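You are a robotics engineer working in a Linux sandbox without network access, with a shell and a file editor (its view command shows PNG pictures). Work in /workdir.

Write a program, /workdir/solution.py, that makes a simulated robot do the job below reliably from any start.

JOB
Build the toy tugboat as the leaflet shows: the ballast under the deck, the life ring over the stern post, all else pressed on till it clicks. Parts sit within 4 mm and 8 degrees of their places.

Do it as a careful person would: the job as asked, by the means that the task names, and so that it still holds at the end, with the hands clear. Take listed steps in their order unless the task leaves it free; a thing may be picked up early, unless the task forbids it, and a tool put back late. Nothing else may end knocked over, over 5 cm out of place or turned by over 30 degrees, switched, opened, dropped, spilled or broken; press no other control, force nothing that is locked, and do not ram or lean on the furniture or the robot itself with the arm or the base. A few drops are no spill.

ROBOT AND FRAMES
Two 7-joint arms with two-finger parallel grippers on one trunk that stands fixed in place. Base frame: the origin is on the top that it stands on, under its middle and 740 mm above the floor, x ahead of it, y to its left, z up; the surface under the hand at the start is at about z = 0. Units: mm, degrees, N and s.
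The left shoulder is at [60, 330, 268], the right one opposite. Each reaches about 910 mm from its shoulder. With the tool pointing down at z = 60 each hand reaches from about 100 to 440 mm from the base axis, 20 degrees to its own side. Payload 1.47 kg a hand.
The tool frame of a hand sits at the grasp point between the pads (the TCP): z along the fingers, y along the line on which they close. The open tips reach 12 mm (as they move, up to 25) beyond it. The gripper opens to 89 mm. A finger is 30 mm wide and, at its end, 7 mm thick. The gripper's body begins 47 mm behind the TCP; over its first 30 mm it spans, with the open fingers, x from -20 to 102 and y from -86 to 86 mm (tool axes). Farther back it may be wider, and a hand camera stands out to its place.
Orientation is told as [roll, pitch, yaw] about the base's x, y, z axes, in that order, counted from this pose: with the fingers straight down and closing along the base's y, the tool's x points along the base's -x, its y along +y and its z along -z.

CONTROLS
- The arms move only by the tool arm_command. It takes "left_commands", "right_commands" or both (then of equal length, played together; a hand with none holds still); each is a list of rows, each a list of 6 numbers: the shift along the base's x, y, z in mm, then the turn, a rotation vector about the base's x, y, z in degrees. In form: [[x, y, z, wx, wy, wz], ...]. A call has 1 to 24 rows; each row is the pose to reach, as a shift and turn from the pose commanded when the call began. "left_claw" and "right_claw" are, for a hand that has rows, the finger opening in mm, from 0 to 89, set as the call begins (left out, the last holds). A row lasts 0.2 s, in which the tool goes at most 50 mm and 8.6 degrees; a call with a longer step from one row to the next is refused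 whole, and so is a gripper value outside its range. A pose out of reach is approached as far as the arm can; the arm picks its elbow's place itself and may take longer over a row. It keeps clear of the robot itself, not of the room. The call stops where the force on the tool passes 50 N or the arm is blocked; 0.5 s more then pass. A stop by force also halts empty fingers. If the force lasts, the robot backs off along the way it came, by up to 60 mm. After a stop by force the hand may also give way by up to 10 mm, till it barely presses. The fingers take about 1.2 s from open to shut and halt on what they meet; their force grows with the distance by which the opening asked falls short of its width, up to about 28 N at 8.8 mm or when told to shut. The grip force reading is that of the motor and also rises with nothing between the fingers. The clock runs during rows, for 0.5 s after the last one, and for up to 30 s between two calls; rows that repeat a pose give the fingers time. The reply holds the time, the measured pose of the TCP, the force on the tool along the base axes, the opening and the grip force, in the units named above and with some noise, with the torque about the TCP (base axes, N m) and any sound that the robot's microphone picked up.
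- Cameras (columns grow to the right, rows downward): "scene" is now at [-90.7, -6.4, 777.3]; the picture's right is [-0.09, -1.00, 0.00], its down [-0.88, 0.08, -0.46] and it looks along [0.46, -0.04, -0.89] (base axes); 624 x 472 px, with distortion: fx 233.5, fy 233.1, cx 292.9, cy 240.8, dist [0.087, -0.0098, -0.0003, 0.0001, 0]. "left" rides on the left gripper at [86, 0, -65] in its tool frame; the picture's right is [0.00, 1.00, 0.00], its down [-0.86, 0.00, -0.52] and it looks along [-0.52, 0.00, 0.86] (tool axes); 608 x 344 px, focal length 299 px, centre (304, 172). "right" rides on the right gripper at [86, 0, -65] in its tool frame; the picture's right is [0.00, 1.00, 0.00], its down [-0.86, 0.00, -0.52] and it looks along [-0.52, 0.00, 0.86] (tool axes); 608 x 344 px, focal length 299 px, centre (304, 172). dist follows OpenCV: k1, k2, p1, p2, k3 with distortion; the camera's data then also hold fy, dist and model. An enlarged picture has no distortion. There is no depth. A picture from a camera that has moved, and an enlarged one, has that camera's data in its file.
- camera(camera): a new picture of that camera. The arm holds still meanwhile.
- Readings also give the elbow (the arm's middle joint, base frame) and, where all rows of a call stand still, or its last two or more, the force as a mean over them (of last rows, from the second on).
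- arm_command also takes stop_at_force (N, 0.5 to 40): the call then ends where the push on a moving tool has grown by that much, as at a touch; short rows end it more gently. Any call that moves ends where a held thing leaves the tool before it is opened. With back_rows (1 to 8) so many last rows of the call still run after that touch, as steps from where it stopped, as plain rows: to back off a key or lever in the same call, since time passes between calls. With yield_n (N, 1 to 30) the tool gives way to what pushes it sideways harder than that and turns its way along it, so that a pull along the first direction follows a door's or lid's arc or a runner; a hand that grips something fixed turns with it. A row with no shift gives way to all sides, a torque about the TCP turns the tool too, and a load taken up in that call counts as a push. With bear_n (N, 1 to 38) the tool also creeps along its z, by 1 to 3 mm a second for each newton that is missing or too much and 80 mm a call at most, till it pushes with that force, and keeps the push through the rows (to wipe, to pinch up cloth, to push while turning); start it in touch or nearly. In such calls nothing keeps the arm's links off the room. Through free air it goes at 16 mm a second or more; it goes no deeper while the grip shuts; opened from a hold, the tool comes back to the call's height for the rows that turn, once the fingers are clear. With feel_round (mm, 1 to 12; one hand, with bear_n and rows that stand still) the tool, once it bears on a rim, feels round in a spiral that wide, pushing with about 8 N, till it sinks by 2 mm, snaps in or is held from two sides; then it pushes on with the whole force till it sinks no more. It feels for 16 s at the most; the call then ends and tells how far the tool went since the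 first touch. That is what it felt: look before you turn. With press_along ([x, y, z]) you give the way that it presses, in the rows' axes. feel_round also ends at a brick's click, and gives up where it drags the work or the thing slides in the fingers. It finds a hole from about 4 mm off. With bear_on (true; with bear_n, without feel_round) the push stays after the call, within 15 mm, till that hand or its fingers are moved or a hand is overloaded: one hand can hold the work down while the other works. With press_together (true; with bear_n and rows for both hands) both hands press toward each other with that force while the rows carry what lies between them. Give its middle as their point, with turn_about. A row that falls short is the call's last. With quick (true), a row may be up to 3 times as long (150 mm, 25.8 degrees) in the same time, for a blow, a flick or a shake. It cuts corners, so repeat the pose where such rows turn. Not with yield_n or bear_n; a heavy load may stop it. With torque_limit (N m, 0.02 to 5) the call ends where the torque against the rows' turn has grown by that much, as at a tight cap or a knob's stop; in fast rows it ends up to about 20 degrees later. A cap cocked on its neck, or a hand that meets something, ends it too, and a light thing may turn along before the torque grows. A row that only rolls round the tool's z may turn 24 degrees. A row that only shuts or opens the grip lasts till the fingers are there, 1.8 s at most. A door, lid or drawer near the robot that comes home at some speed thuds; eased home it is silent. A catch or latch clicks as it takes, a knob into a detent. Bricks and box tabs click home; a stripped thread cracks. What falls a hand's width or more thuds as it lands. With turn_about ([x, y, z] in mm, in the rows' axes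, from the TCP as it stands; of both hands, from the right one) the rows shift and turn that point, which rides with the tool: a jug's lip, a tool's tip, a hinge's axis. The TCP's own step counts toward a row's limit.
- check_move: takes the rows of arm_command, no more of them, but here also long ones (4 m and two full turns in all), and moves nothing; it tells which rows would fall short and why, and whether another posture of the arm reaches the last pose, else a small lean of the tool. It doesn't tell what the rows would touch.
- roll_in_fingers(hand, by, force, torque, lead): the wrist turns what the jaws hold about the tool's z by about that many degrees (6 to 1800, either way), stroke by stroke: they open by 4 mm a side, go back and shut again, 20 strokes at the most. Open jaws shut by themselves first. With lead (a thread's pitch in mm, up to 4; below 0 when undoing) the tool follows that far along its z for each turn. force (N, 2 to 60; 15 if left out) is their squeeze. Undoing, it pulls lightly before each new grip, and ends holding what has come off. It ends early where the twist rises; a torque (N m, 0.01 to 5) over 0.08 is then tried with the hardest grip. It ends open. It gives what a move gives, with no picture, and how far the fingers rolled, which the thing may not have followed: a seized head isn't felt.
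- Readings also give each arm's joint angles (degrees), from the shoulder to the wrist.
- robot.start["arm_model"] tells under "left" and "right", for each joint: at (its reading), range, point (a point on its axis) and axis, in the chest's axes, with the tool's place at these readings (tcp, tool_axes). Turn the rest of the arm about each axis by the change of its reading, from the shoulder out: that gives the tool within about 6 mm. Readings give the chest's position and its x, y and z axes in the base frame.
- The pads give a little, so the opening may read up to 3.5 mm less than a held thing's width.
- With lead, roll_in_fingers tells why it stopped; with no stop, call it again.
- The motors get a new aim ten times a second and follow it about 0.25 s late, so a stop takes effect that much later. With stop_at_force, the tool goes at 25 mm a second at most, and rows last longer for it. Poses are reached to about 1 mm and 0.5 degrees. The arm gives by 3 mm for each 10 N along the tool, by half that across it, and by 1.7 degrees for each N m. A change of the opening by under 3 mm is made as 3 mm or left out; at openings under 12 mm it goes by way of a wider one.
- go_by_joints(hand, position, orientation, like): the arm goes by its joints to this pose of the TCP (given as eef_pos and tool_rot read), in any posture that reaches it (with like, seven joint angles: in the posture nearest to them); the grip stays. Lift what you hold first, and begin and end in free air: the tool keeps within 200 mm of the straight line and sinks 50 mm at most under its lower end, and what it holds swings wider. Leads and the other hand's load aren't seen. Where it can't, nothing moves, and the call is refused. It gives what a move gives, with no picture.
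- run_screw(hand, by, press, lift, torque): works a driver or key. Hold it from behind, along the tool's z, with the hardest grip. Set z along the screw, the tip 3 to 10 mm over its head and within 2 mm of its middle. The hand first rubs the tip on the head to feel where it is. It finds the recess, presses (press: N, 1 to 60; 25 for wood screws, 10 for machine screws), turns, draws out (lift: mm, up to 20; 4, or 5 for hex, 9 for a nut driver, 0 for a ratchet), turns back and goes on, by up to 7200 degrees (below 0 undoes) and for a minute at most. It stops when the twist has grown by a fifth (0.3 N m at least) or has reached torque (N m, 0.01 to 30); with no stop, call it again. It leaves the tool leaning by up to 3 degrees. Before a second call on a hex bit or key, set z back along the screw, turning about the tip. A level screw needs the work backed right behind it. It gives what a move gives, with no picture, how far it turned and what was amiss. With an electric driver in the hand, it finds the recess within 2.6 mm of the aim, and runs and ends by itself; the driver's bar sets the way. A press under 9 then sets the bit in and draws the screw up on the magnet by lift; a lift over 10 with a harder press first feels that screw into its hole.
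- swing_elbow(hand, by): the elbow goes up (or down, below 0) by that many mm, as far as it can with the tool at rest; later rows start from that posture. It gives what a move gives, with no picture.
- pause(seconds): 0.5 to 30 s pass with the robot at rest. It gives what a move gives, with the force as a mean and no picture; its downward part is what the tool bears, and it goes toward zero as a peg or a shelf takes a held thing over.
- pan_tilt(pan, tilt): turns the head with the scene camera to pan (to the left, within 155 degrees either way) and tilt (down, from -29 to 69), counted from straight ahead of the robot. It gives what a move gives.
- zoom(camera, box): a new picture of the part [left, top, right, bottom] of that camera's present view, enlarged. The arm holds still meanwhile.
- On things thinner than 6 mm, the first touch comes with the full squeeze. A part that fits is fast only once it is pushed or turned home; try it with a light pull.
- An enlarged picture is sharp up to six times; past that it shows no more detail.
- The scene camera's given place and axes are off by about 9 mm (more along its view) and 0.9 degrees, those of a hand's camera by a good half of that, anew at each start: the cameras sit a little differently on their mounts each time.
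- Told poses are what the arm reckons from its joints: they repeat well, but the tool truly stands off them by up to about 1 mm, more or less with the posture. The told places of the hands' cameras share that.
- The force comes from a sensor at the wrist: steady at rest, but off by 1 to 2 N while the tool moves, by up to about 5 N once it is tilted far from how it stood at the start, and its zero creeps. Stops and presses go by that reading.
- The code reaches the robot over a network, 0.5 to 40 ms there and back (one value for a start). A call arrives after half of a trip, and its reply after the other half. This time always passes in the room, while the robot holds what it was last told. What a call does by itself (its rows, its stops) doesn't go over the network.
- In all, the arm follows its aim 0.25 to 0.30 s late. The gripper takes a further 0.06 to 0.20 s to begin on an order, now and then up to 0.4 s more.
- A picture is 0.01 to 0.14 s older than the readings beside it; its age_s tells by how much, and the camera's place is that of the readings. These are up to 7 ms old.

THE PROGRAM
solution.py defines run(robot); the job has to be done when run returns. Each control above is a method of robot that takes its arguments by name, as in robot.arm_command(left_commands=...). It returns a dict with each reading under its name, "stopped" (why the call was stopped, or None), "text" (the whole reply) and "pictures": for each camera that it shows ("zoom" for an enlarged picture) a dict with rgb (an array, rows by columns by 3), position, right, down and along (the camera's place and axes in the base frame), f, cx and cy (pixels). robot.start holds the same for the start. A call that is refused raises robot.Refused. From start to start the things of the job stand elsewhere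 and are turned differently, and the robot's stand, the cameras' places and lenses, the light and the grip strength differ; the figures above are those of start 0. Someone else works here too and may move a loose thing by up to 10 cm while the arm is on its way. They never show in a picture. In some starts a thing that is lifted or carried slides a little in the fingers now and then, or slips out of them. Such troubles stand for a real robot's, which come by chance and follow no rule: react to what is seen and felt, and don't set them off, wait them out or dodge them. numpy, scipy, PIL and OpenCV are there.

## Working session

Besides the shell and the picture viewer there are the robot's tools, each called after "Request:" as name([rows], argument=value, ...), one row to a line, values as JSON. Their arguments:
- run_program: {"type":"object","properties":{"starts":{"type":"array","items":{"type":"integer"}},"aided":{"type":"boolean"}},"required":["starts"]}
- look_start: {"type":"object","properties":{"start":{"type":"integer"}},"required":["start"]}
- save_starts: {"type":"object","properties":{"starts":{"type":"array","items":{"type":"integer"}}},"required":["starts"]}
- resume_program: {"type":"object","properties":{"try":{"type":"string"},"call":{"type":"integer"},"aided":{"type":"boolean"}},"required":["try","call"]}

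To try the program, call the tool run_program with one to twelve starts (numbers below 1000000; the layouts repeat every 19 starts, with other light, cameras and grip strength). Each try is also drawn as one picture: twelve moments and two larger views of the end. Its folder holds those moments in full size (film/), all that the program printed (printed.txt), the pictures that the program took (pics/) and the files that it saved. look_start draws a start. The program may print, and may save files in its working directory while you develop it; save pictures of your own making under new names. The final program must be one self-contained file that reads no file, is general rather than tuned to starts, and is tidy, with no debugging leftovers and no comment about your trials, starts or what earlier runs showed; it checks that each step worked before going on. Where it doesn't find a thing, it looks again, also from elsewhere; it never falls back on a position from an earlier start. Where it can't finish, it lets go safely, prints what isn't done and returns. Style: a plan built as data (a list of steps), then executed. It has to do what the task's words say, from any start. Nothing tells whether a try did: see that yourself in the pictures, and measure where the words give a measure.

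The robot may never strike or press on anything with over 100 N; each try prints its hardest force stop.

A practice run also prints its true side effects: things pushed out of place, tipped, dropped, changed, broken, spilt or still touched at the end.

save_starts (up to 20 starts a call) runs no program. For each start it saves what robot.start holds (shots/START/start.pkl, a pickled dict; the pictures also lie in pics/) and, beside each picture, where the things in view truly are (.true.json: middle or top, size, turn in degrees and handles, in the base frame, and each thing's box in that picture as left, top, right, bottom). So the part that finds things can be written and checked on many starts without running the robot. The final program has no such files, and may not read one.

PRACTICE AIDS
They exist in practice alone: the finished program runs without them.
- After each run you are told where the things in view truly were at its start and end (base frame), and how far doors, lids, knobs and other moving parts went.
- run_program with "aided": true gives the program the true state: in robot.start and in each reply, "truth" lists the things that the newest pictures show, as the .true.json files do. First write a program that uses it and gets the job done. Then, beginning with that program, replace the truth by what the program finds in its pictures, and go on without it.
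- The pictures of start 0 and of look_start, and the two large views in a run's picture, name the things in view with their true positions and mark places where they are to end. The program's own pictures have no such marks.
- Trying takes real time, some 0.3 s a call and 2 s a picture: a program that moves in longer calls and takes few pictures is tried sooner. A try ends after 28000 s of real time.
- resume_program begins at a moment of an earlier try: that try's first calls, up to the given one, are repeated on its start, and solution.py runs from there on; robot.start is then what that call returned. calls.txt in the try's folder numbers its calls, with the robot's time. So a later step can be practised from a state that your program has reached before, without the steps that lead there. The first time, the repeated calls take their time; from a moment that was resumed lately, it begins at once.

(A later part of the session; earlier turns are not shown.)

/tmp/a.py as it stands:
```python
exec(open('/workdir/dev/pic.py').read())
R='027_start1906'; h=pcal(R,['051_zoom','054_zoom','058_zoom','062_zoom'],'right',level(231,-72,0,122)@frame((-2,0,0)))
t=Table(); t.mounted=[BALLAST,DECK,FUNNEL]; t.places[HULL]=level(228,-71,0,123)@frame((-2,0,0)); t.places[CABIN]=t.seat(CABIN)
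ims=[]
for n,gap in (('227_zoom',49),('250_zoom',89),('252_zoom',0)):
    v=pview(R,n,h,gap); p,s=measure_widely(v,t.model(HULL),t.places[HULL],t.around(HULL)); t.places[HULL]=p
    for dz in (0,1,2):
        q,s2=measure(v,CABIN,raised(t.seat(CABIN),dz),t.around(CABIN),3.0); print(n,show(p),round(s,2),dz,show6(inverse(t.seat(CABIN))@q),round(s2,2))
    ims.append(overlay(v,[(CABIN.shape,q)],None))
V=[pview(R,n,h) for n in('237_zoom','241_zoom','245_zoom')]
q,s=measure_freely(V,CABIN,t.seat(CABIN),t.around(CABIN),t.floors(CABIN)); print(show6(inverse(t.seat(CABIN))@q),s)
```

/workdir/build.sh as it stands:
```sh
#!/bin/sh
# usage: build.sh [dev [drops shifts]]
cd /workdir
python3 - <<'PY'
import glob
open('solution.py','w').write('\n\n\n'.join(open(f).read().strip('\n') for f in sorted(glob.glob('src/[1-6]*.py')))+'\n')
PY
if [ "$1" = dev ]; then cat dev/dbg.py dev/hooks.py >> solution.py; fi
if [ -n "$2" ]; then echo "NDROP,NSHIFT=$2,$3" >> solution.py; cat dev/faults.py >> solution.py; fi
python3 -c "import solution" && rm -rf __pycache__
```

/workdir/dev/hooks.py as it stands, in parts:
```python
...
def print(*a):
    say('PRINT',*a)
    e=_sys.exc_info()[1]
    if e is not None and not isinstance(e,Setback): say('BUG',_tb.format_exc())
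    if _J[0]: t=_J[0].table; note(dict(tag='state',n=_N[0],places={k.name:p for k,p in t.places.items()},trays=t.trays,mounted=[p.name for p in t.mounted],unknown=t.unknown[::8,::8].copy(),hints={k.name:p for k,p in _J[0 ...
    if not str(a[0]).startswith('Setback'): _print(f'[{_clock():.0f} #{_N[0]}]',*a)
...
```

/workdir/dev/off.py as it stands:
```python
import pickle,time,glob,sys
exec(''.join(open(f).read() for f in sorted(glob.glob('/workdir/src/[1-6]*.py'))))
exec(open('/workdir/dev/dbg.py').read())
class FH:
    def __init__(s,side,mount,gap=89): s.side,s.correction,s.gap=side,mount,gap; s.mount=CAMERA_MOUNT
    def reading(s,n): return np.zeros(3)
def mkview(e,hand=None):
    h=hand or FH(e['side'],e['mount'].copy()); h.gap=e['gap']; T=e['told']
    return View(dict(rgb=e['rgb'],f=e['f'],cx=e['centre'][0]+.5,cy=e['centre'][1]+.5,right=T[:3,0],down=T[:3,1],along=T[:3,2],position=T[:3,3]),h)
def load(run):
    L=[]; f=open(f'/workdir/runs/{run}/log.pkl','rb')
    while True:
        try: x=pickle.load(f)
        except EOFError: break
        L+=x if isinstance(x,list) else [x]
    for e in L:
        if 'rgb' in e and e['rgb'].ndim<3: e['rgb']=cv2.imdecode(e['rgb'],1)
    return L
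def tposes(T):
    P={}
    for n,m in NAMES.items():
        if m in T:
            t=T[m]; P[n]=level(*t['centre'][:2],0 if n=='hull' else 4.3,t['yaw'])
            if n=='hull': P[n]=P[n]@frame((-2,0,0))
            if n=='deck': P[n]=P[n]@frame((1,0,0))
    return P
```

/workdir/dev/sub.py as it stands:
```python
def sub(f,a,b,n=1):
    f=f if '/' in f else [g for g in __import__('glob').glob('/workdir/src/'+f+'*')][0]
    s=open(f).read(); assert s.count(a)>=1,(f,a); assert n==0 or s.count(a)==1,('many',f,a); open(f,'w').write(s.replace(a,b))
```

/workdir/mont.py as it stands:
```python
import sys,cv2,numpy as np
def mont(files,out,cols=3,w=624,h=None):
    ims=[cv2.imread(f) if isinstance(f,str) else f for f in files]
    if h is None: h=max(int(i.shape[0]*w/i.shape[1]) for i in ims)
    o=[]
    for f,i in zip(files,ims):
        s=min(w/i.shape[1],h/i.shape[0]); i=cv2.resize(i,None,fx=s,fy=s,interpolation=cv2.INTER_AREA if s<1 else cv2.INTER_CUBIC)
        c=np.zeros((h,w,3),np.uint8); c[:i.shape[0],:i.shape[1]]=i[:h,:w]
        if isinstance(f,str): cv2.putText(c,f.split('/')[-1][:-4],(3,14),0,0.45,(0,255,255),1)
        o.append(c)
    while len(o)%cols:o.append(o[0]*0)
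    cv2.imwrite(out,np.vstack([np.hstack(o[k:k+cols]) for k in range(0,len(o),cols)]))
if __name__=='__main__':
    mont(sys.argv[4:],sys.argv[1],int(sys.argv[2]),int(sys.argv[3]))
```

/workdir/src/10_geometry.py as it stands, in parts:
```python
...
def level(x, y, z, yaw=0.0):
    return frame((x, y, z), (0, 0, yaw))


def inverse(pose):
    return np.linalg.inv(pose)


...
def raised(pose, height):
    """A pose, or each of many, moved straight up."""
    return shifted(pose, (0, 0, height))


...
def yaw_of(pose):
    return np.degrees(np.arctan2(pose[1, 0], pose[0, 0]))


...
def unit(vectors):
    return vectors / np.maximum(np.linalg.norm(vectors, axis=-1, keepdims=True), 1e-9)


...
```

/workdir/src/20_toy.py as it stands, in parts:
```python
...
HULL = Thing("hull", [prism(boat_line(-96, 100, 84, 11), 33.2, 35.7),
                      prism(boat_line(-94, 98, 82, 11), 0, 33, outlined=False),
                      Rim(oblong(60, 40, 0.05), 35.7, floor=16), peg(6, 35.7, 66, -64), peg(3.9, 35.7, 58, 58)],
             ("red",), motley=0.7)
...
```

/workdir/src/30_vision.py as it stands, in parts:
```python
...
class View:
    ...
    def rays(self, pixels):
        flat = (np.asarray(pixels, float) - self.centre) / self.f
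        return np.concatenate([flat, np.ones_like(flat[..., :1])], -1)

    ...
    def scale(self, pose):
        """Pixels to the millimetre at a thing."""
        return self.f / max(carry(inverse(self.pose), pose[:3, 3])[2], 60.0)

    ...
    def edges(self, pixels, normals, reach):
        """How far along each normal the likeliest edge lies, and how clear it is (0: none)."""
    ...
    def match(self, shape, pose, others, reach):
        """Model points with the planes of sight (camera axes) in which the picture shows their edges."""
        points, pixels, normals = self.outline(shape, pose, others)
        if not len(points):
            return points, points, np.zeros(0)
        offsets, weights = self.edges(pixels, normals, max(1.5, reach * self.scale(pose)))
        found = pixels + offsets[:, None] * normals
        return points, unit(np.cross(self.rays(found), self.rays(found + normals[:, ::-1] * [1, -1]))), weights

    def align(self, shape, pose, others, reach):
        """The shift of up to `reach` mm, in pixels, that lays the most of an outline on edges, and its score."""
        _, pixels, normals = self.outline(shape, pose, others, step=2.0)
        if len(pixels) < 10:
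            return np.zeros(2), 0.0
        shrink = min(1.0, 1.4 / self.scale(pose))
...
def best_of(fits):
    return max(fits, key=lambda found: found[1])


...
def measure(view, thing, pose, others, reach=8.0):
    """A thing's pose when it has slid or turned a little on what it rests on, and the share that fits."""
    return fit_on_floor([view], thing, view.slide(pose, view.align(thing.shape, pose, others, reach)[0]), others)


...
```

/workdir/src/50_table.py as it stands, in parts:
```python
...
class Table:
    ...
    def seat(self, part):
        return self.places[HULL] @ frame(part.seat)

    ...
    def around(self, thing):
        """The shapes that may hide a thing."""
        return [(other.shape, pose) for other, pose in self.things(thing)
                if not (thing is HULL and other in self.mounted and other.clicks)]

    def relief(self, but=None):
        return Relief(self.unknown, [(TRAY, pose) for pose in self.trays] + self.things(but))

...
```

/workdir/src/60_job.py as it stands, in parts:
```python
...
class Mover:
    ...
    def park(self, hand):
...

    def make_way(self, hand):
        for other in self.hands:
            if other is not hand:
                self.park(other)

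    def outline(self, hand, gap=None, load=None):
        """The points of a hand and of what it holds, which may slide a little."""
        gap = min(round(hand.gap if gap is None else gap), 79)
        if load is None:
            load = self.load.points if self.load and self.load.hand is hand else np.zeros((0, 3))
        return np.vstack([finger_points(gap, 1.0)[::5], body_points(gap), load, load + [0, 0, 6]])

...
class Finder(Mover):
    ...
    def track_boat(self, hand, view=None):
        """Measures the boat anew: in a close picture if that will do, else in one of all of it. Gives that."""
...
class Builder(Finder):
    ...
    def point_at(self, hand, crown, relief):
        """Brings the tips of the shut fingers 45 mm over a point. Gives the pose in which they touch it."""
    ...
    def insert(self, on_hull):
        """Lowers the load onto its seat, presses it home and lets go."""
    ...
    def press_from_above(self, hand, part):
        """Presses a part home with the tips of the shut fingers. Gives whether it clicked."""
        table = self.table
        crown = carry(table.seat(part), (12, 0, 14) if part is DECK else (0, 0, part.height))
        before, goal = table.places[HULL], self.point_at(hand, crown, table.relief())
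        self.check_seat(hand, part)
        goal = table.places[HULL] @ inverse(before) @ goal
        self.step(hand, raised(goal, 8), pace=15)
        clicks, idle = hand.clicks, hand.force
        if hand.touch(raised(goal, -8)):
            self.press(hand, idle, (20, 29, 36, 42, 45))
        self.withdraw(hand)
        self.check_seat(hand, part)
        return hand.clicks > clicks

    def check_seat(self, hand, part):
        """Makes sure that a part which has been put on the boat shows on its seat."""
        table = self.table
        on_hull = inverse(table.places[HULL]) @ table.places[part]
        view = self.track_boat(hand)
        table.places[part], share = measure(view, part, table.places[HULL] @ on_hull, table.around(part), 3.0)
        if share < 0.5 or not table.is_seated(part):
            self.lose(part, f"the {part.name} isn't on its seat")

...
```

View /tmp/m.png

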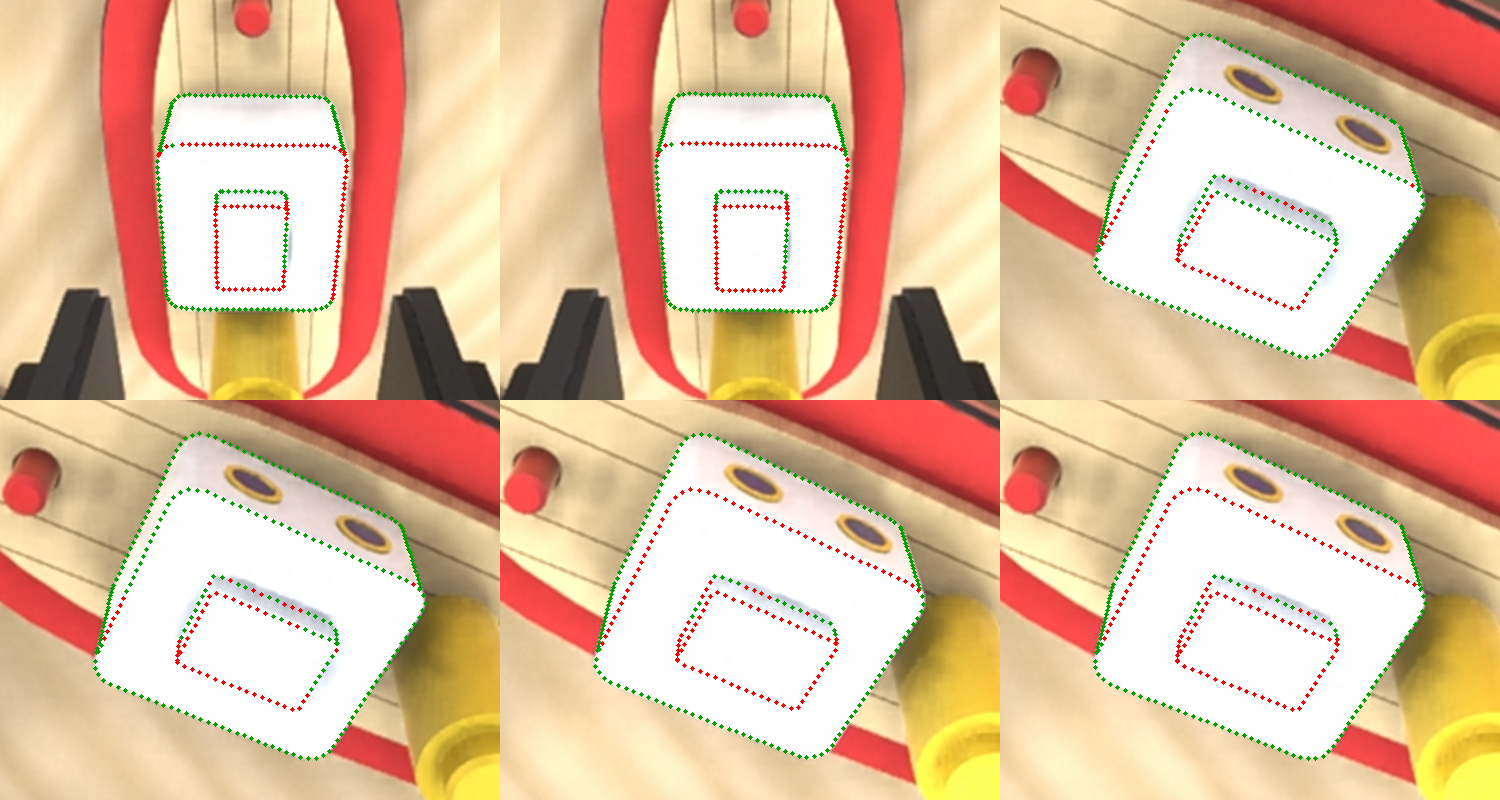

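```bash
cd /workdir && cat > /tmp/e.py <<'E'
exec(open('dev/sub.py').read())
sub('30','''        """Model points with the planes of sight (camera axes) in which the picture shows their edges."""
        points, pixels, normals = self.outline(shape, pose, others)
        if not len(points):
            return points, points, np.zeros(0)
        offsets, weights = self.edges(pixels, normals, max(1.5, reach * self.scale(pose)))
        found = pixels + offsets[:, None] * normals
        return points, unit(np.cross(self.rays(found), self.rays(found + normals[:, ::-1] * [1, -1]))), weights
''','''        """Model points with the planes of sight (camera axes) in which the picture shows their edges.

        Up to two points in five are left out where the picture is too bright to show an edge."""
        points, pixels, normals = self.outline(shape, pose, others)
        if not len(points):
            return points, points, np.zeros(0)
        offsets, weights = self.edges(pixels, normals, max(1.5, reach * self.scale(pose)))
        found = pixels + offsets[:, None] * normals
        planes = unit(np.cross(self.rays(found), self.rays(found + normals[:, ::-1] * [1, -1])))
        columns, rows = pixels.round().astype(int).T
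        dazzled = np.flatnonzero((weights == 0) & (self.lab[rows, columns, 0] > 97))[:int(0.4 * len(points))]
        return [np.delete(values, dazzled, axis=0) for values in (points, planes, weights)]
''')
sub('60','''    def make_way(self, hand):
        for other in self.hands:
            if other is not hand:
                self.park(other)
''','''    def other_than(self, hand):
        return next(other for other in self.hands if other is not hand)

    def make_way(self, hand):
        self.park(self.other_than(hand))
''')
sub('60','''        before, goal = table.places[HULL], self.point_at(hand, crown, table.relief())
        self.check_seat(hand, part)
''','''        before, relief = table.places[HULL], table.relief()
        try:
            goal = self.point_at(hand, crown, relief)
        except Setback:
            hand = self.other_than(hand)
            goal = self.point_at(hand, crown, relief)
        self.check_seat(hand, part)
''')
sub('60','''        """Makes sure that a part which has been put on the boat shows on its seat."""
        table = self.table
        on_hull = inverse(table.places[HULL]) @ table.places[part]
        view = self.track_boat(hand)
        table.places[part], share = measure(view, part, table.places[HULL] @ on_hull, table.around(part), 3.0)
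''','''        """Makes sure that a part shows on its seat; till it clicks, it may stand a little higher."""
        table = self.table
        on_hull = inverse(table.places[HULL]) @ table.places[part]
        view = self.track_boat(hand)
        known = table.places[HULL] @ level(*on_hull[:2, 3], part.seat[2], yaw_of(on_hull))
        pose, share = best_of(measure(view, part, raised(known, rise), table.around(part), 3.0) for rise in (0, 1.5))
        table.places[part] = level(*pose[:2, 3], part.seat[2], yaw_of(pose))
''')
E
python3 /tmp/e.py; ./build.sh; python3 dev/lint.py; python3 /tmp/a.py; ls shots | wc -l; ls shots | sort -n | tr '\n' ' '; grep -n "def yaw_of" -A4 src/10_geometry.py; grep -n "def level" -A4 src/10_geometry.py
```

```text
unused def run
undefined set()
cal [230.38 -74.77   0.   122.66   0.  ] 0.9362767410104689 [-0.53 -5.7   3.48 -0.48  0.42  0.02]
227_zoom [228.24 -73.77   0.   123.24   0.  ] 0.97 0 [-1.01  0.69  0.    0.    0.   -1.28] 0.72
227_zoom [228.24 -73.77   0.   123.24   0.  ] 0.97 1 [-0.36  0.4   1.    0.    0.   -1.05] 0.87
227_zoom [228.24 -73.77   0.   123.24   0.  ] 0.97 2 [ 0.25  0.42  2.    0.   -0.   -1.37] 0.86
250_zoom [228.14 -74.45   0.   123.24   0.  ] 0.97 0 [-0.33  0.62  0.    0.   -0.   -0.95] 0.85
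250_zoom [228.14 -74.45   0.   123.24   0.  ] 0.97 1 [-0.12  0.22  1.    0.    0.   -0.48] 0.92
250_zoom [228.14 -74.45   0.   123.24   0.  ] 0.97 2 [ 0.18 -0.41  2.    0.    0.   -0.17] 0.88
252_zoom [228.21 -74.39   0.   123.21   0.  ] 0.97 0 [-0.34  0.83  0.    0.   -0.   -0.8 ] 0.95
252_zoom [228.21 -74.39   0.   123.21   0.  ] 0.97 1 [-0.17  0.36  1.    0.   -0.   -0.56] 0.96
252_zoom [228.21 -74.39   0.   123.21   0.  ] 0.97 2 [ 0.08 -0.14  2.    0.    0.   -0.33] 0.96
[ 0.07  0.44  1.35  0.85  0.11 -0.26] 0.9707927677329624
20
0 1 2 3 4 5 6 7 8 9 10 11 12 13 14 15 16 17 18 95 52:def yaw_of(pose):
53-    return np.degrees(np.arctan2(pose[1, 0], pose[0, 0]))
54-
55-
56-def lean_of(pose):
25:def level(x, y, z, yaw=0.0):
26-    return frame((x, y, z), (0, 0, yaw))
27-
28-
29-def inverse(pose):
```

Request:
save_starts(starts=[200,201,202,203,204,205,206,207,208,209,210,211,212,213,214,215,216,217,218,219])

```text
shots/200: start.pkl, pics/000_scene.true.json, pics/000_right.true.json, pics/000_left.true.json
shots/201: start.pkl, pics/000_scene.true.json, pics/000_right.true.json, pics/000_left.true.json
shots/202: start.pkl, pics/000_scene.true.json, pics/000_right.true.json, pics/000_left.true.json
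shots/203: start.pkl, pics/000_scene.true.json, pics/000_right.true.json, pics/000_left.true.json
shots/204: start.pkl, pics/000_scene.true.json, pics/000_right.true.json, pics/000_left.true.json
shots/205: start.pkl, pics/000_scene.true.json, pics/000_right.true.json, pics/000_left.true.json
shots/206: start.pkl, pics/000_scene.true.json, pics/000_right.true.json, pics/000_left.true.json
shots/207: start.pkl, pics/000_scene.true.json, pics/000_right.true.json, pics/000_left.true.json
shots/208: start.pkl, pics/000_scene.true.json, pics/000_right.true.json, pics/000_left.true.json
shots/209: start.pkl, pics/000_scene.true.json, pics/000_right.true.json, pics/000_left.true.json
shots/210: start.pkl, pics/000_scene.true.json, pics/000_right.true.json, pics/000_left.true.json
shots/211: start.pkl, pics/000_scene.true.json, pics/000_right.true.json, pics/000_left.true.json
shots/212: start.pkl, pics/000_scene.true.json, pics/000_right.true.json, pics/000_left.true.json
shots/213: start.pkl, pics/000_scene.true.json, pics/000_right.true.json, pics/000_left.true.json
shots/214: start.pkl, pics/000_scene.true.json, pics/000_right.true.json, pics/000_left.true.json
shots/215: start.pkl, pics/000_scene.true.json, pics/000_right.true.json, pics/000_left.true.json
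shots/216: start.pkl, pics/000_scene.true.json, pics/000_right.true.json, pics/000_left.true.json
shots/217: start.pkl, pics/000_scene.true.json, pics/000_right.true.json, pics/000_left.true.json
shots/218: start.pkl, pics/000_scene.true.json, pics/000_right.true.json, pics/000_left.true.json
shots/219: start.pkl, pics/000_scene.true.json, pics/000_right.true.json, pics/000_left.true.json
```

Request:
save_starts(starts=[220,221,222,223,224,225,226,227,228,229,230,231,232,233,234,235,236,237,238,239])

```text
shots/220: start.pkl, pics/000_scene.true.json, pics/000_right.true.json, pics/000_left.true.json
shots/221: start.pkl, pics/000_scene.true.json, pics/000_right.true.json, pics/000_left.true.json
shots/222: start.pkl, pics/000_scene.true.json, pics/000_right.true.json, pics/000_left.true.json
shots/223: start.pkl, pics/000_scene.true.json, pics/000_right.true.json, pics/000_left.true.json
shots/224: start.pkl, pics/000_scene.true.json, pics/000_right.true.json, pics/000_left.true.json
shots/225: start.pkl, pics/000_scene.true.json, pics/000_right.true.json, pics/000_left.true.json
shots/226: start.pkl, pics/000_scene.true.json, pics/000_right.true.json, pics/000_left.true.json
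shots/227: start.pkl, pics/000_scene.true.json, pics/000_right.true.json, pics/000_left.true.json
shots/228: start.pkl, pics/000_scene.true.json, pics/000_right.true.json, pics/000_left.true.json
shots/229: start.pkl, pics/000_scene.true.json, pics/000_right.true.json, pics/000_left.true.json
shots/230: start.pkl, pics/000_scene.true.json, pics/000_right.true.json, pics/000_left.true.json
shots/231: start.pkl, pics/000_scene.true.json, pics/000_right.true.json, pics/000_left.true.json
shots/232: start.pkl, pics/000_scene.true.json, pics/000_right.true.json, pics/000_left.true.json
shots/233: start.pkl, pics/000_scene.true.json, pics/000_right.true.json, pics/000_left.true.json
shots/234: start.pkl, pics/000_scene.true.json, pics/000_right.true.json, pics/000_left.true.json
shots/235: start.pkl, pics/000_scene.true.json, pics/000_right.true.json, pics/000_left.true.json
shots/236: start.pkl, pics/000_scene.true.json, pics/000_right.true.json, pics/000_left.true.json
shots/237: start.pkl, pics/000_scene.true.json, pics/000_right.true.json, pics/000_left.true.json
shots/238: start.pkl, pics/000_scene.true.json, pics/000_right.true.json, pics/000_left.true.json
shots/239: start.pkl, pics/000_scene.true.json, pics/000_right.true.json, pics/000_left.true.json
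```

Request:
save_starts(starts=[240,241,242,243,244,245,246,247,248,249,250,251,252,253,254,255,256,257,258,259])

```text
shots/240: start.pkl, pics/000_scene.true.json, pics/000_right.true.json, pics/000_left.true.json
shots/241: start.pkl, pics/000_scene.true.json, pics/000_right.true.json, pics/000_left.true.json
shots/242: start.pkl, pics/000_scene.true.json, pics/000_right.true.json, pics/000_left.true.json
shots/243: start.pkl, pics/000_scene.true.json, pics/000_right.true.json, pics/000_left.true.json
shots/244: start.pkl, pics/000_scene.true.json, pics/000_right.true.json, pics/000_left.true.json
shots/245: start.pkl, pics/000_scene.true.json, pics/000_right.true.json, pics/000_left.true.json
shots/246: start.pkl, pics/000_scene.true.json, pics/000_right.true.json, pics/000_left.true.json
shots/247: start.pkl, pics/000_scene.true.json, pics/000_right.true.json, pics/000_left.true.json
shots/248: start.pkl, pics/000_scene.true.json, pics/000_right.true.json, pics/000_left.true.json
shots/249: start.pkl, pics/000_scene.true.json, pics/000_right.true.json, pics/000_left.true.json
shots/250: start.pkl, pics/000_scene.true.json, pics/000_right.true.json, pics/000_left.true.json
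shots/251: start.pkl, pics/000_scene.true.json, pics/000_right.true.json, pics/000_left.true.json
shots/252: start.pkl, pics/000_scene.true.json, pics/000_right.true.json, pics/000_left.true.json
shots/253: start.pkl, pics/000_scene.true.json, pics/000_right.true.json, pics/000_left.true.json
shots/254: start.pkl, pics/000_scene.true.json, pics/000_right.true.json, pics/000_left.true.json
shots/255: start.pkl, pics/000_scene.true.json, pics/000_right.true.json, pics/000_left.true.json
shots/256: start.pkl, pics/000_scene.true.json, pics/000_right.true.json, pics/000_left.true.json
shots/257: start.pkl, pics/000_scene.true.json, pics/000_right.true.json, pics/000_left.true.json
shots/258: start.pkl, pics/000_scene.true.json, pics/000_right.true.json, pics/000_left.true.json
shots/259: start.pkl, pics/000_scene.true.json, pics/000_right.true.json, pics/000_left.true.json
```

Request:
save_starts(starts=[260,261,262,263,264,265,266,267,268,269,270,271,272,273,274,275,276,277,278,279])

```text
shots/260: start.pkl, pics/000_scene.true.json, pics/000_right.true.json, pics/000_left.true.json
shots/261: start.pkl, pics/000_scene.true.json, pics/000_right.true.json, pics/000_left.true.json
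shots/262: start.pkl, pics/000_scene.true.json, pics/000_right.true.json, pics/000_left.true.json
shots/263: start.pkl, pics/000_scene.true.json, pics/000_right.true.json, pics/000_left.true.json
shots/264: start.pkl, pics/000_scene.true.json, pics/000_right.true.json, pics/000_left.true.json
shots/265: start.pkl, pics/000_scene.true.json, pics/000_right.true.json, pics/000_left.true.json
shots/266: start.pkl, pics/000_scene.true.json, pics/000_right.true.json, pics/000_left.true.json
shots/267: start.pkl, pics/000_scene.true.json, pics/000_right.true.json, pics/000_left.true.json
shots/268: start.pkl, pics/000_scene.true.json, pics/000_right.true.json, pics/000_left.true.json
shots/269: start.pkl, pics/000_scene.true.json, pics/000_right.true.json, pics/000_left.true.json
shots/270: start.pkl, pics/000_scene.true.json, pics/000_right.true.json, pics/000_left.true.json
shots/271: start.pkl, pics/000_scene.true.json, pics/000_right.true.json, pics/000_left.true.json
shots/272: start.pkl, pics/000_scene.true.json, pics/000_right.true.json, pics/000_left.true.json
shots/273: start.pkl, pics/000_scene.true.json, pics/000_right.true.json, pics/000_left.true.json
shots/274: start.pkl, pics/000_scene.true.json, pics/000_right.true.json, pics/000_left.true.json
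shots/275: start.pkl, pics/000_scene.true.json, pics/000_right.true.json, pics/000_left.true.json
shots/276: start.pkl, pics/000_scene.true.json, pics/000_right.true.json, pics/000_left.true.json
shots/277: start.pkl, pics/000_scene.true.json, pics/000_right.true.json, pics/000_left.true.json
shots/278: start.pkl, pics/000_scene.true.json, pics/000_right.true.json, pics/000_left.true.json
shots/279: start.pkl, pics/000_scene.true.json, pics/000_right.true.json, pics/000_left.true.json
```

Request:
save_starts(starts=[280,281,282,283,284,285,286,287,288,289,290,291,292,293,294,295,296,297,298,299])

```text
shots/280: start.pkl, pics/000_scene.true.json, pics/000_right.true.json, pics/000_left.true.json
shots/281: start.pkl, pics/000_scene.true.json, pics/000_right.true.json, pics/000_left.true.json
shots/282: start.pkl, pics/000_scene.true.json, pics/000_right.true.json, pics/000_left.true.json
shots/283: start.pkl, pics/000_scene.true.json, pics/000_right.true.json, pics/000_left.true.json
shots/284: start.pkl, pics/000_scene.true.json, pics/000_right.true.json, pics/000_left.true.json
shots/285: start.pkl, pics/000_scene.true.json, pics/000_right.true.json, pics/000_left.true.json
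shots/286: start.pkl, pics/000_scene.true.json, pics/000_right.true.json, pics/000_left.true.json
shots/287: start.pkl, pics/000_scene.true.json, pics/000_right.true.json, pics/000_left.true.json
shots/288: start.pkl, pics/000_scene.true.json, pics/000_right.true.json, pics/000_left.true.json
shots/289: start.pkl, pics/000_scene.true.json, pics/000_right.true.json, pics/000_left.true.json
shots/290: start.pkl, pics/000_scene.true.json, pics/000_right.true.json, pics/000_left.true.json
shots/291: start.pkl, pics/000_scene.true.json, pics/000_right.true.json, pics/000_left.true.json
shots/292: start.pkl, pics/000_scene.true.json, pics/000_right.true.json, pics/000_left.true.json
shots/293: start.pkl, pics/000_scene.true.json, pics/000_right.true.json, pics/000_left.true.json
shots/294: start.pkl, pics/000_scene.true.json, pics/000_right.true.json, pics/000_left.true.json
shots/295: start.pkl, pics/000_scene.true.json, pics/000_right.true.json, pics/000_left.true.json
shots/296: start.pkl, pics/000_scene.true.json, pics/000_right.true.json, pics/000_left.true.json
shots/297: start.pkl, pics/000_scene.true.json, pics/000_right.true.json, pics/000_left.true.json
shots/298: start.pkl, pics/000_scene.true.json, pics/000_right.true.json, pics/000_left.true.json
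shots/299: start.pkl, pics/000_scene.true.json, pics/000_right.true.json, pics/000_left.true.json
```

```bash
cd /workdir && cat > dev/light.py <<'E'
import glob,cv2,numpy as np,os
rows=[]
for s in range(200,300):
    for side in('left','right'):
        im=cv2.imread(f'shots/{s}/pics/000_{side}.png').astype(np.float32)
        b,g,r=np.moveaxis(np.log(cv2.GaussianBlur(im,(0,0),1.5)+4),-1,0)
        wood=(r-g>0.04)&(r-g<0.36)&(b-g<-0.15)&(b-g>-0.55)
        if wood.mean()<0.1: rows.append((s,side,wood.mean(),*[np.nan]*5)); continue
        hp=im[...,1]-cv2.GaussianBlur(im[...,1],(0,0),1.0)
        rows.append((s,side,wood.mean(),np.median(im[...,2][wood]),np.median((r-g)[wood]),np.median((b-g)[wood]),np.median(np.abs(hp[wood])),(im.min(2)>=250).mean()))
A=np.array([r[2:] for r in rows],float)
for k,n in enumerate(['woodshare','R','r-g','b-g','grain','blown']):
    o=[i for i in np.argsort(A[:,k]) if np.isfinite(A[i,k])]
    print(n,'med',np.nanmedian(A[:,k]).round(3)); print('  low ',[(rows[i][0],rows[i][1][0],round(float(A[i,k]),3)) for i in o[:6]]); print('  high',[(rows[i][0],rows[i][1][0],round(float(A[i,k]),3)) for i in o[::-1][:6]])
E
python3 dev/light.py
```

```text
woodshare med 0.401
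  low  [(254, 'r', 0.002), (247, 'l', 0.119), (209, 'l', 0.12), (251, 'l', 0.144), (232, 'l', 0.147), (291, 'l', 0.155)]
  high [(266, 'r', 0.781), (228, 'r', 0.779), (237, 'r', 0.771), (288, 'r', 0.769), (231, 'r', 0.767), (213, 'r', 0.767)]
R med 187.0
  low  [(233, 'l', 116.0), (203, 'r', 128.0), (266, 'r', 130.0), (212, 'r', 137.0), (213, 'r', 142.0), (263, 'l', 146.0)]
  high [(252, 'l', 253.0), (203, 'l', 239.0), (255, 'r', 238.0), (282, 'r', 233.0), (230, 'r', 230.0), (265, 'r', 228.0)]
r-g med 0.17
  low  [(235, 'l', 0.064), (281, 'r', 0.07), (247, 'l', 0.076), (274, 'r', 0.087), (264, 'l', 0.097), (212, 'l', 0.103)]
  high [(234, 'l', 0.262), (225, 'l', 0.262), (245, 'l', 0.256), (203, 'r', 0.255), (268, 'l', 0.253), (237, 'l', 0.251)]
b-g med -0.316
  low  [(237, 'l', -0.399), (234, 'l', -0.394), (225, 'l', -0.389), (290, 'l', -0.379), (242, 'l', -0.377), (266, 'r', -0.377)]
  high [(228, 'l', -0.188), (228, 'r', -0.195), (264, 'l', -0.216), (281, 'r', -0.234), (274, 'r', -0.245), (239, 'l', -0.245)]
grain med 0.917
  low  [(274, 'l', 0.468), (263, 'l', 0.482), (235, 'l', 0.508), (225, 'l', 0.511), (243, 'l', 0.521), (253, 'l', 0.528)]
  high [(222, 'r', 1.712), (268, 'l', 1.693), (286, 'r', 1.57), (203, 'r', 1.561), (204, 'r', 1.533), (247, 'r', 1.53)]
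blown med 0.0
  low  [(247, 'l', 0.0), (264, 'r', 0.0), (264, 'l', 0.0), (263, 'l', 0.0), (262, 'r', 0.0), (262, 'l', 0.0)]
  high [(219, 'l', 0.187), (269, 'l', 0.145), (252, 'l', 0.075), (218, 'l', 0.067), (255, 'r', 0.06), (273, 'r', 0.05)]
```

```bash
cd /workdir && python3 mont.py /tmp/m.png 4 460 shots/254/pics/000_{right,left}.png shots/252/pics/000_left.png shots/203/pics/000_{left,right}.png shots/255/pics/000_right.png shots/233/pics/000_left.png shots/235/pics/000_left.png shots/281/pics/000_right.png shots/247/pics/000_left.png shots/228/pics/000_{left,right}.png shots/234/pics/000_left.png shots/237/pics/000_left.png shots/219/pics/000_left.png shots/269/pics/000_left.png
```

```text
(no output)
```

View /tmp/m.png

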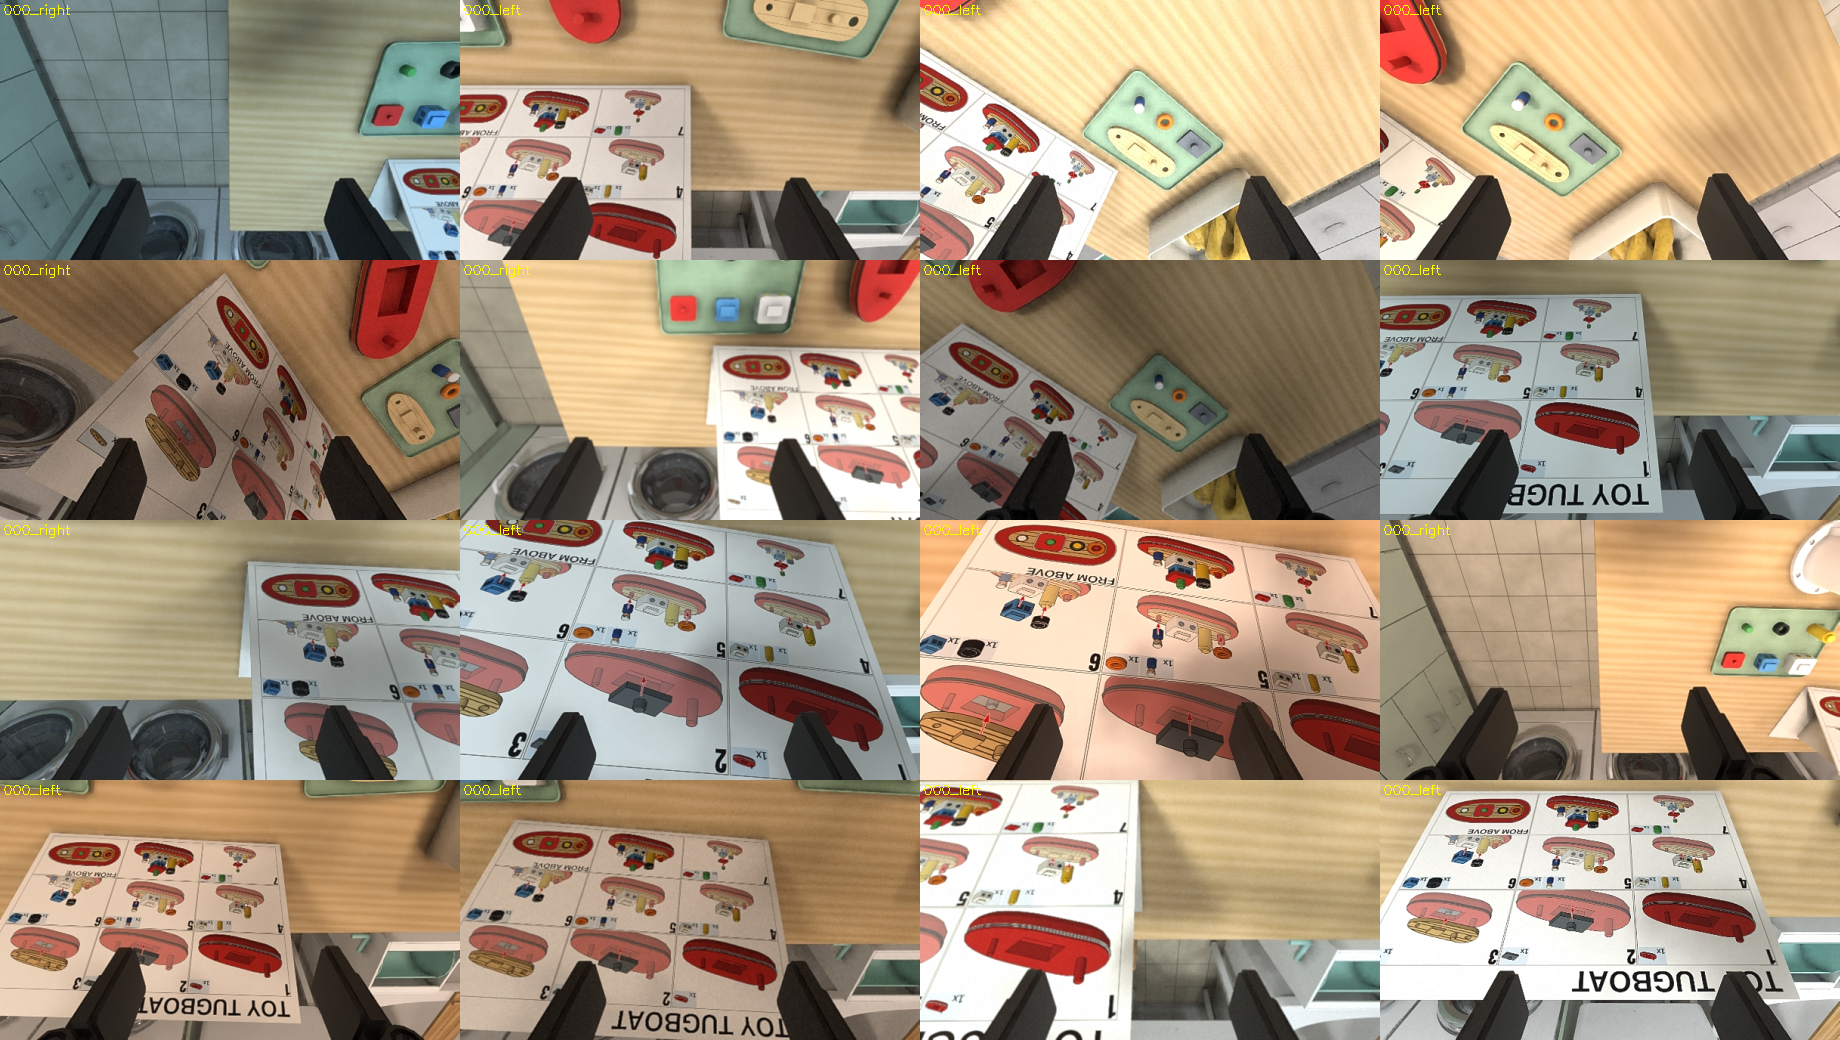

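```bash
cd /workdir && cat shots/254/pics/000_right.json | head -c 700; echo; python3 -c "
import json;d=json.load(open('shots/254/pics/000_right.true.json'));print(type(d));print(str(d)[:900])"; cat dev/d2.py | head -40; grep -n "Sight(" src/*.py
```

```text
{"position": [143.6, -692.4, 371.7], "right": [-0.0007, 1.0, 0.0001], "down": [0.8563, 0.0005, 0.5166], "along": [0.5166, 0.0005, -0.8563], "f": 298.6, "cx": 304.0, "cy": 172.0, "age_s": 0.029}
<class 'dict'>
{'time_s': 0.0, 'things': [{'name': 'tugboat hull', 'centre': [267.0, -94.0, 33.0], 'size': [196.0, 84.0, 66.0], 'yaw': -173.0, 'tilt': 0, 'foot_top_z': [0.0, 66.0]}, {'name': 'ballast block', 'centre': [259.0, 285.0, 13.0], 'size': [58.0, 38.0, 18.0], 'yaw': -98.0, 'tilt': 0, 'foot_top_z': [4.0, 23.0]}, {'name': 'life ring', 'centre': [249.0, 209.0, 9.0], 'size': [32.0, 30.0, 10.0], 'yaw': -98.0, 'tilt': 0, 'foot_top_z': [4.0, 14.0]}, {'name': 'tugboat deck', 'centre': [330.0, 210.0, 15.0], 'size': [162.0, 54.0, 21.0], 'yaw': -98.0, 'tilt': 0, 'foot_top_z': [4.0, 25.0]}, {'name': 'tugboat cabin', 'centre': [331.0, -268.0, 20.0], 'size': [48.0, 42.0, 32.0], 'yaw': -89.0, 'tilt': 0, 'foot_top_z': [4.0, 36.0], 'box': [594, 137, 608, 171]}, {'name': 'wheelhouse', 'centre': [332.0, -342.0, 19.0], 'size': [36.0, 34.0, 30.0], 'yaw': -89.0, 'tilt': 0, 'foot_top_z': [4.0, 34.0], 'box': [546, 139
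exec(open('dev/off.py').read())
sys.path.insert(0,"/workdir")
from mont import mont
def state(L,n):
    e=[e for e in L if e['tag']=='state' and e['n']>=n][0]; t=Table(); N={k.name:k for k in (HULL,*PARTS)}
    t.places={N[k]:p for k,p in e['places'].items()}; t.trays=e['trays']; t.mounted=[N[k] for k in e['mounted']]; t.unknown=np.kron(e['unknown'],np.ones((8,8))).astype(np.float32)
    return t,{N[k]:p for k,p in e['hints'].items()}
if __name__=='__main__':
  cases=[(76,126,DECK,(254,110,20)),(77,136,DECK,(461,233,11)),(78,323,FUNNEL_TOP,None),(84,144,FUNNEL,(289,-201,12)),(93,182,FUNNEL,(162,-12,12))]
  ims=[]
  for s,n,part,p in cases:
    L=load(f'020_start{s}'); t,H=state(L,n); S=[Sight(mkview(e)) for e in L if e['tag']=='sight' and n<e['n']<n+20][:3]
    t0=time.time(); leads=t.leads(S[:1],part,H[part]); print(s,len(S),[show(l).round() for l in leads[:2]+leads[-1:]],p,round(time.time()-t0,1))
    g=(leads or t.leads(S,part,None))[0]; mid=carry(g,part.middle); t0=time.time(); V=[x.view for x in S]
    pose,share=measure_freely(V,part,g,t.around(part),t.floors(part)); print('   ',show(pose),carry(pose,part.middle),share,round(time.time()-t0,1))
    for v in V:
        im=overlay(v,[(part.shape,pose)],None); ims.append(cv2.resize(cv2.getRectSubPix(im,(200,130),tuple(map(float,v.project(mid)))),None,fx=2,fy=2))
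  mont(ims,'/tmp/m.png',3,400)
src/60_job.py:178:                sights.append(Sight(hand.look()))
src/60_job.py:194:        sights = [Sight(hand.look())]
src/60_job.py:229:                    sights.append(Sight(hand.look()))
src/60_job.py:247:        sight, guesses = Sight(hand.look()), []
```

```bash
cd /workdir && cat > dev/light2.py <<'E'
import glob,cv2,numpy as np,os,json
from scipy.ndimage import gaussian_filter
def chroma(im):
    b,g,r=np.moveaxis(np.log(cv2.GaussianBlur(im.astype(np.float32),(0,0),0.8)+4),-1,0); return r-g,b-g
def mode(im,w=None):
    rg,bg=chroma(im); H,xe,ye=np.histogram2d(rg.ravel(),bg.ravel(),bins=(80,80),range=((-.2,.6),(-.7,.1)),weights=None if w is None else w.ravel())
    H=gaussian_filter(H,2); i,j=np.unravel_index(H.argmax(),H.shape); return xe[i]+.005,ye[j]+.005
if __name__=='__main__':
  rows=[]
  for s in range(200,300):
    for side in('left','right'):
        im=cv2.imread(f'shots/{s}/pics/000_{side}.png'); rg,bg=chroma(im)
        # wood is the yellowest of the broad surfaces
        w=(rg+bg<0.25)&(bg<-0.1)&(im.min(2)>40)
        m=mode(im,w.astype(float)); near=(np.hypot(rg-m[0],bg-m[1])<.04)
        rows.append((s,side[0],*m,near.mean(),np.median(im[...,1][near])))
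  A=np.array([r[2:] for r in rows])
  import matplotlib; matplotlib.use('Agg'); import matplotlib.pyplot as P
  P.figure(figsize=(12,8)); P.scatter(A[:,0],A[:,1],c=A[:,3])
  for r in rows: P.text(r[2]+np.random.rand()*.004,r[3]+np.random.rand()*.006,f'{r[0]}{r[1]}',size=7)
  P.colorbar(); P.savefig('/tmp/m.png')
E
python3 dev/light2.py
python3 - <<'E'
import sys,glob,cv2,os,numpy as np
sys.path.insert(0,'/workdir/dev'); from light2 import *
for d in sorted(glob.glob('/workdir/runs/02[67]_*')):
    for side in('left','right'):
        M=np.array([mode(cv2.imread(f)) for f in sorted(glob.glob(d+f'/pics/*_{side}.png'))[1:]])
        print(os.path.basename(d),side[0],' '.join(f'{a:.2f},{b:.2f}' for a,b in M[:9]))
E
```

```text
026_start100 l 0.08,-0.12 0.17,-0.32 0.18,-0.32 0.17,-0.33 -0.12,-0.20 -0.14,-0.21 -0.12,-0.19 -0.14,-0.19 0.09,-0.30
026_start100 r 0.08,-0.10 0.08,-0.10 0.18,-0.28 0.17,-0.27
026_start102 l 0.04,-0.14 0.04,-0.15 0.16,-0.34 0.16,-0.34 0.16,-0.34 0.16,-0.34
026_start102 r 0.17,-0.32 0.07,-0.14 0.17,-0.32 0.17,-0.32 0.18,-0.32 0.18,-0.33 0.18,-0.33 0.18,-0.32 0.18,-0.32
026_start106 l 0.16,-0.29 0.16,-0.29 0.16,-0.29 0.16,-0.29 0.15,-0.29 -0.18,-0.18 0.16,-0.30 -0.17,-0.17 0.16,-0.29
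026_start106 r 0.12,-0.16 0.14,-0.17 0.23,-0.34 0.23,-0.34
026_start110 l 0.22,-0.39 0.22,-0.38 0.23,-0.40 0.22,-0.39 0.22,-0.39 -0.09,-0.26 0.22,-0.39 -0.09,-0.26 -0.09,-0.27
026_start110 r 0.16,-0.24 0.16,-0.24 0.27,-0.42 0.26,-0.41 0.28,-0.43 0.27,-0.42
026_start111 l 0.15,-0.29 0.03,-0.11 0.16,-0.30 0.16,-0.30 0.15,-0.29 0.16,-0.30 0.15,-0.30 0.15,-0.30 0.15,-0.29
026_start111 r 0.05,-0.11 0.07,-0.11 0.17,-0.29 0.17,-0.29 0.17,-0.29
026_start113 l 0.05,-0.16 0.05,-0.17 0.17,-0.35 0.17,-0.35 0.16,-0.35 0.16,-0.35
026_start113 r 0.17,-0.36 0.08,-0.20 0.18,-0.38 0.18,-0.38 0.20,-0.40 0.20,-0.38 -0.14,-0.26 0.20,-0.39 0.20,-0.39
026_start78 l 0.07,-0.12 0.08,-0.14 0.18,-0.33 0.18,-0.33 0.18,-0.33 0.18,-0.34 0.20,-0.33 0.18,-0.33 -0.12,-0.21
026_start78 r 0.18,-0.34 0.08,-0.16 0.20,-0.34 0.18,-0.34 0.18,-0.33 0.18,-0.33 0.18,-0.33 0.18,-0.33 0.18,-0.33
026_start9 l 0.03,-0.11 0.03,-0.12 0.16,-0.32 0.16,-0.32 0.16,-0.32 0.16,-0.32 0.16,-0.33 0.16,-0.32 0.16,-0.33
026_start9 r 0.15,-0.30 0.02,-0.11 0.15,-0.30 0.15,-0.30 0.16,-0.30 0.16,-0.30 0.15,-0.30 -0.20,-0.19 -0.20,-0.19
026_start95 l 0.04,-0.14 0.04,-0.16 0.16,-0.34 0.16,-0.34 0.16,-0.34 0.16,-0.34
026_start95 r 0.18,-0.35 0.08,-0.19 0.20,-0.35 0.18,-0.35 0.20,-0.35 0.21,-0.38 0.20,-0.36 0.20,-0.36 -0.14,-0.24
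027_start1900 l 0.07,-0.15 0.08,-0.16 0.18,-0.35 0.18,-0.35 -0.14,-0.24 0.18,-0.35
027_start1900 r 0.12,-0.32 0.01,-0.15 0.14,-0.33 0.12,-0.32 -0.20,-0.20 -0.20,-0.20 0.14,-0.33 0.14,-0.33 -0.20,-0.22
027_start1901 l 0.22,-0.38 0.22,-0.39 0.22,-0.39 0.22,-0.39 0.22,-0.38 -0.10,-0.26 0.22,-0.38 0.23,-0.39 0.22,-0.36
027_start1901 r 0.12,-0.20 0.12,-0.20 0.23,-0.38 0.23,-0.36
027_start1902 l 0.02,-0.11 0.02,-0.11 0.15,-0.30 0.15,-0.30 0.14,-0.30 0.15,-0.30 0.15,-0.30 0.14,-0.30 0.14,-0.30
027_start1902 r 0.12,-0.27 0.01,-0.09 0.12,-0.28 0.12,-0.27 -0.20,-0.16 0.12,-0.28 0.12,-0.28 0.12,-0.28 -0.20,-0.16
027_start1903 l 0.04,-0.11 0.04,-0.11 0.16,-0.30 0.16,-0.30 0.16,-0.30 0.16,-0.30
027_start1903 r 0.22,-0.34 0.12,-0.16 0.23,-0.35 0.23,-0.35 0.24,-0.35 0.24,-0.35 0.23,-0.35 0.23,-0.35 0.24,-0.35
027_start1904 l 0.10,-0.22 0.10,-0.23 0.22,-0.41 0.22,-0.42 -0.11,-0.30 0.22,-0.42
027_start1904 r 0.14,-0.36 0.02,-0.18 0.14,-0.36 0.14,-0.36 -0.20,-0.24 -0.20,-0.24 0.15,-0.38 -0.20,-0.26 -0.20,-0.26
027_start1906 l 0.05,-0.07 0.05,-0.07 0.17,-0.26 0.17,-0.26 -0.15,-0.15 0.16,-0.26
027_start1906 r 0.11,-0.22 0.01,-0.04 0.12,-0.23 0.12,-0.23 0.12,-0.23 0.12,-0.23 0.12,-0.23 0.12,-0.23 0.12,-0.23
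027_start1908 l 0.04,-0.12 0.04,-0.12 0.16,-0.32 0.16,-0.32 0.16,-0.32 0.15,-0.30 0.16,-0.30
027_start1908 r 0.20,-0.34 0.09,-0.16 0.21,-0.35 0.21,-0.35 0.21,-0.35 -0.12,-0.23 0.22,-0.36 0.21,-0.35 0.21,-0.35
027_start1910 l 0.11,-0.18 0.11,-0.19 0.22,-0.36 0.22,-0.36
027_start1910 r 0.20,-0.33 0.09,-0.16 0.21,-0.34 0.21,-0.34 0.21,-0.35 0.21,-0.35 0.21,-0.34 0.22,-0.35 0.22,-0.35
027_start1912 l 0.12,-0.24 0.12,-0.26 0.12,-0.26 0.12,-0.26 -0.20,-0.14 0.12,-0.26 0.12,-0.26 0.12,-0.26 0.12,-0.24
027_start1912 r 0.04,-0.07 0.04,-0.07 0.16,-0.24 0.16,-0.24Traceback (most recent call last):
  File "/workdir/dev/light2.py", line 18, in <module>
    import matplotlib; matplotlib.use('Agg'); import matplotlib.pyplot as P
    ^^^^^^^^^^^^^^^^^
ModuleNotFoundError: No module named 'matplotlib'
```

```bash
cd /workdir && python3 - <<'E'
s=open('dev/light2.py').read()
s=s[:s.index("  import matplotlib")]+'''  im=np.full((900,1300,3),255,np.uint8)
  P=lambda a,b:(int((a+.2)*1600),int((.0-b)*1600))
  for a in np.arange(-.1,.6,.1): cv2.line(im,P(a,0),P(a,-.6),(220,220,220)); cv2.putText(im,f'{a:.1f}',P(a,-.01),0,.4,(0,0,0))
  for b in np.arange(-.5,0,.1): cv2.line(im,P(-.2,b),P(.6,b),(220,220,220)); cv2.putText(im,f'{b:.1f}',P(-.2,b),0,.4,(0,0,0))
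  cv2.rectangle(im,P(.1,-.45),P(.3,-.24),(0,160,0))
  for r in rows: cv2.putText(im,f'{r[0]}{r[1]}',P(r[2]+np.random.rand()*.006,r[3]+np.random.rand()*.008),0,.33,(0,0,200) if r[4]<.15 else (0,0,0))
  cv2.imwrite('/tmp/m.png',im)
'''
open('dev/light2.py','w').write(s)
E
python3 dev/light2.py; python3 mont.py /tmp/n.png 4 460 $(ls runs/027_start1906/pics/*_{left,right}.png | sort | sed -n 3,10p) $(ls runs/026_start110/pics/*_{left,right}.png | sort | sed -n 3,10p)
```

```text
(no output)
```

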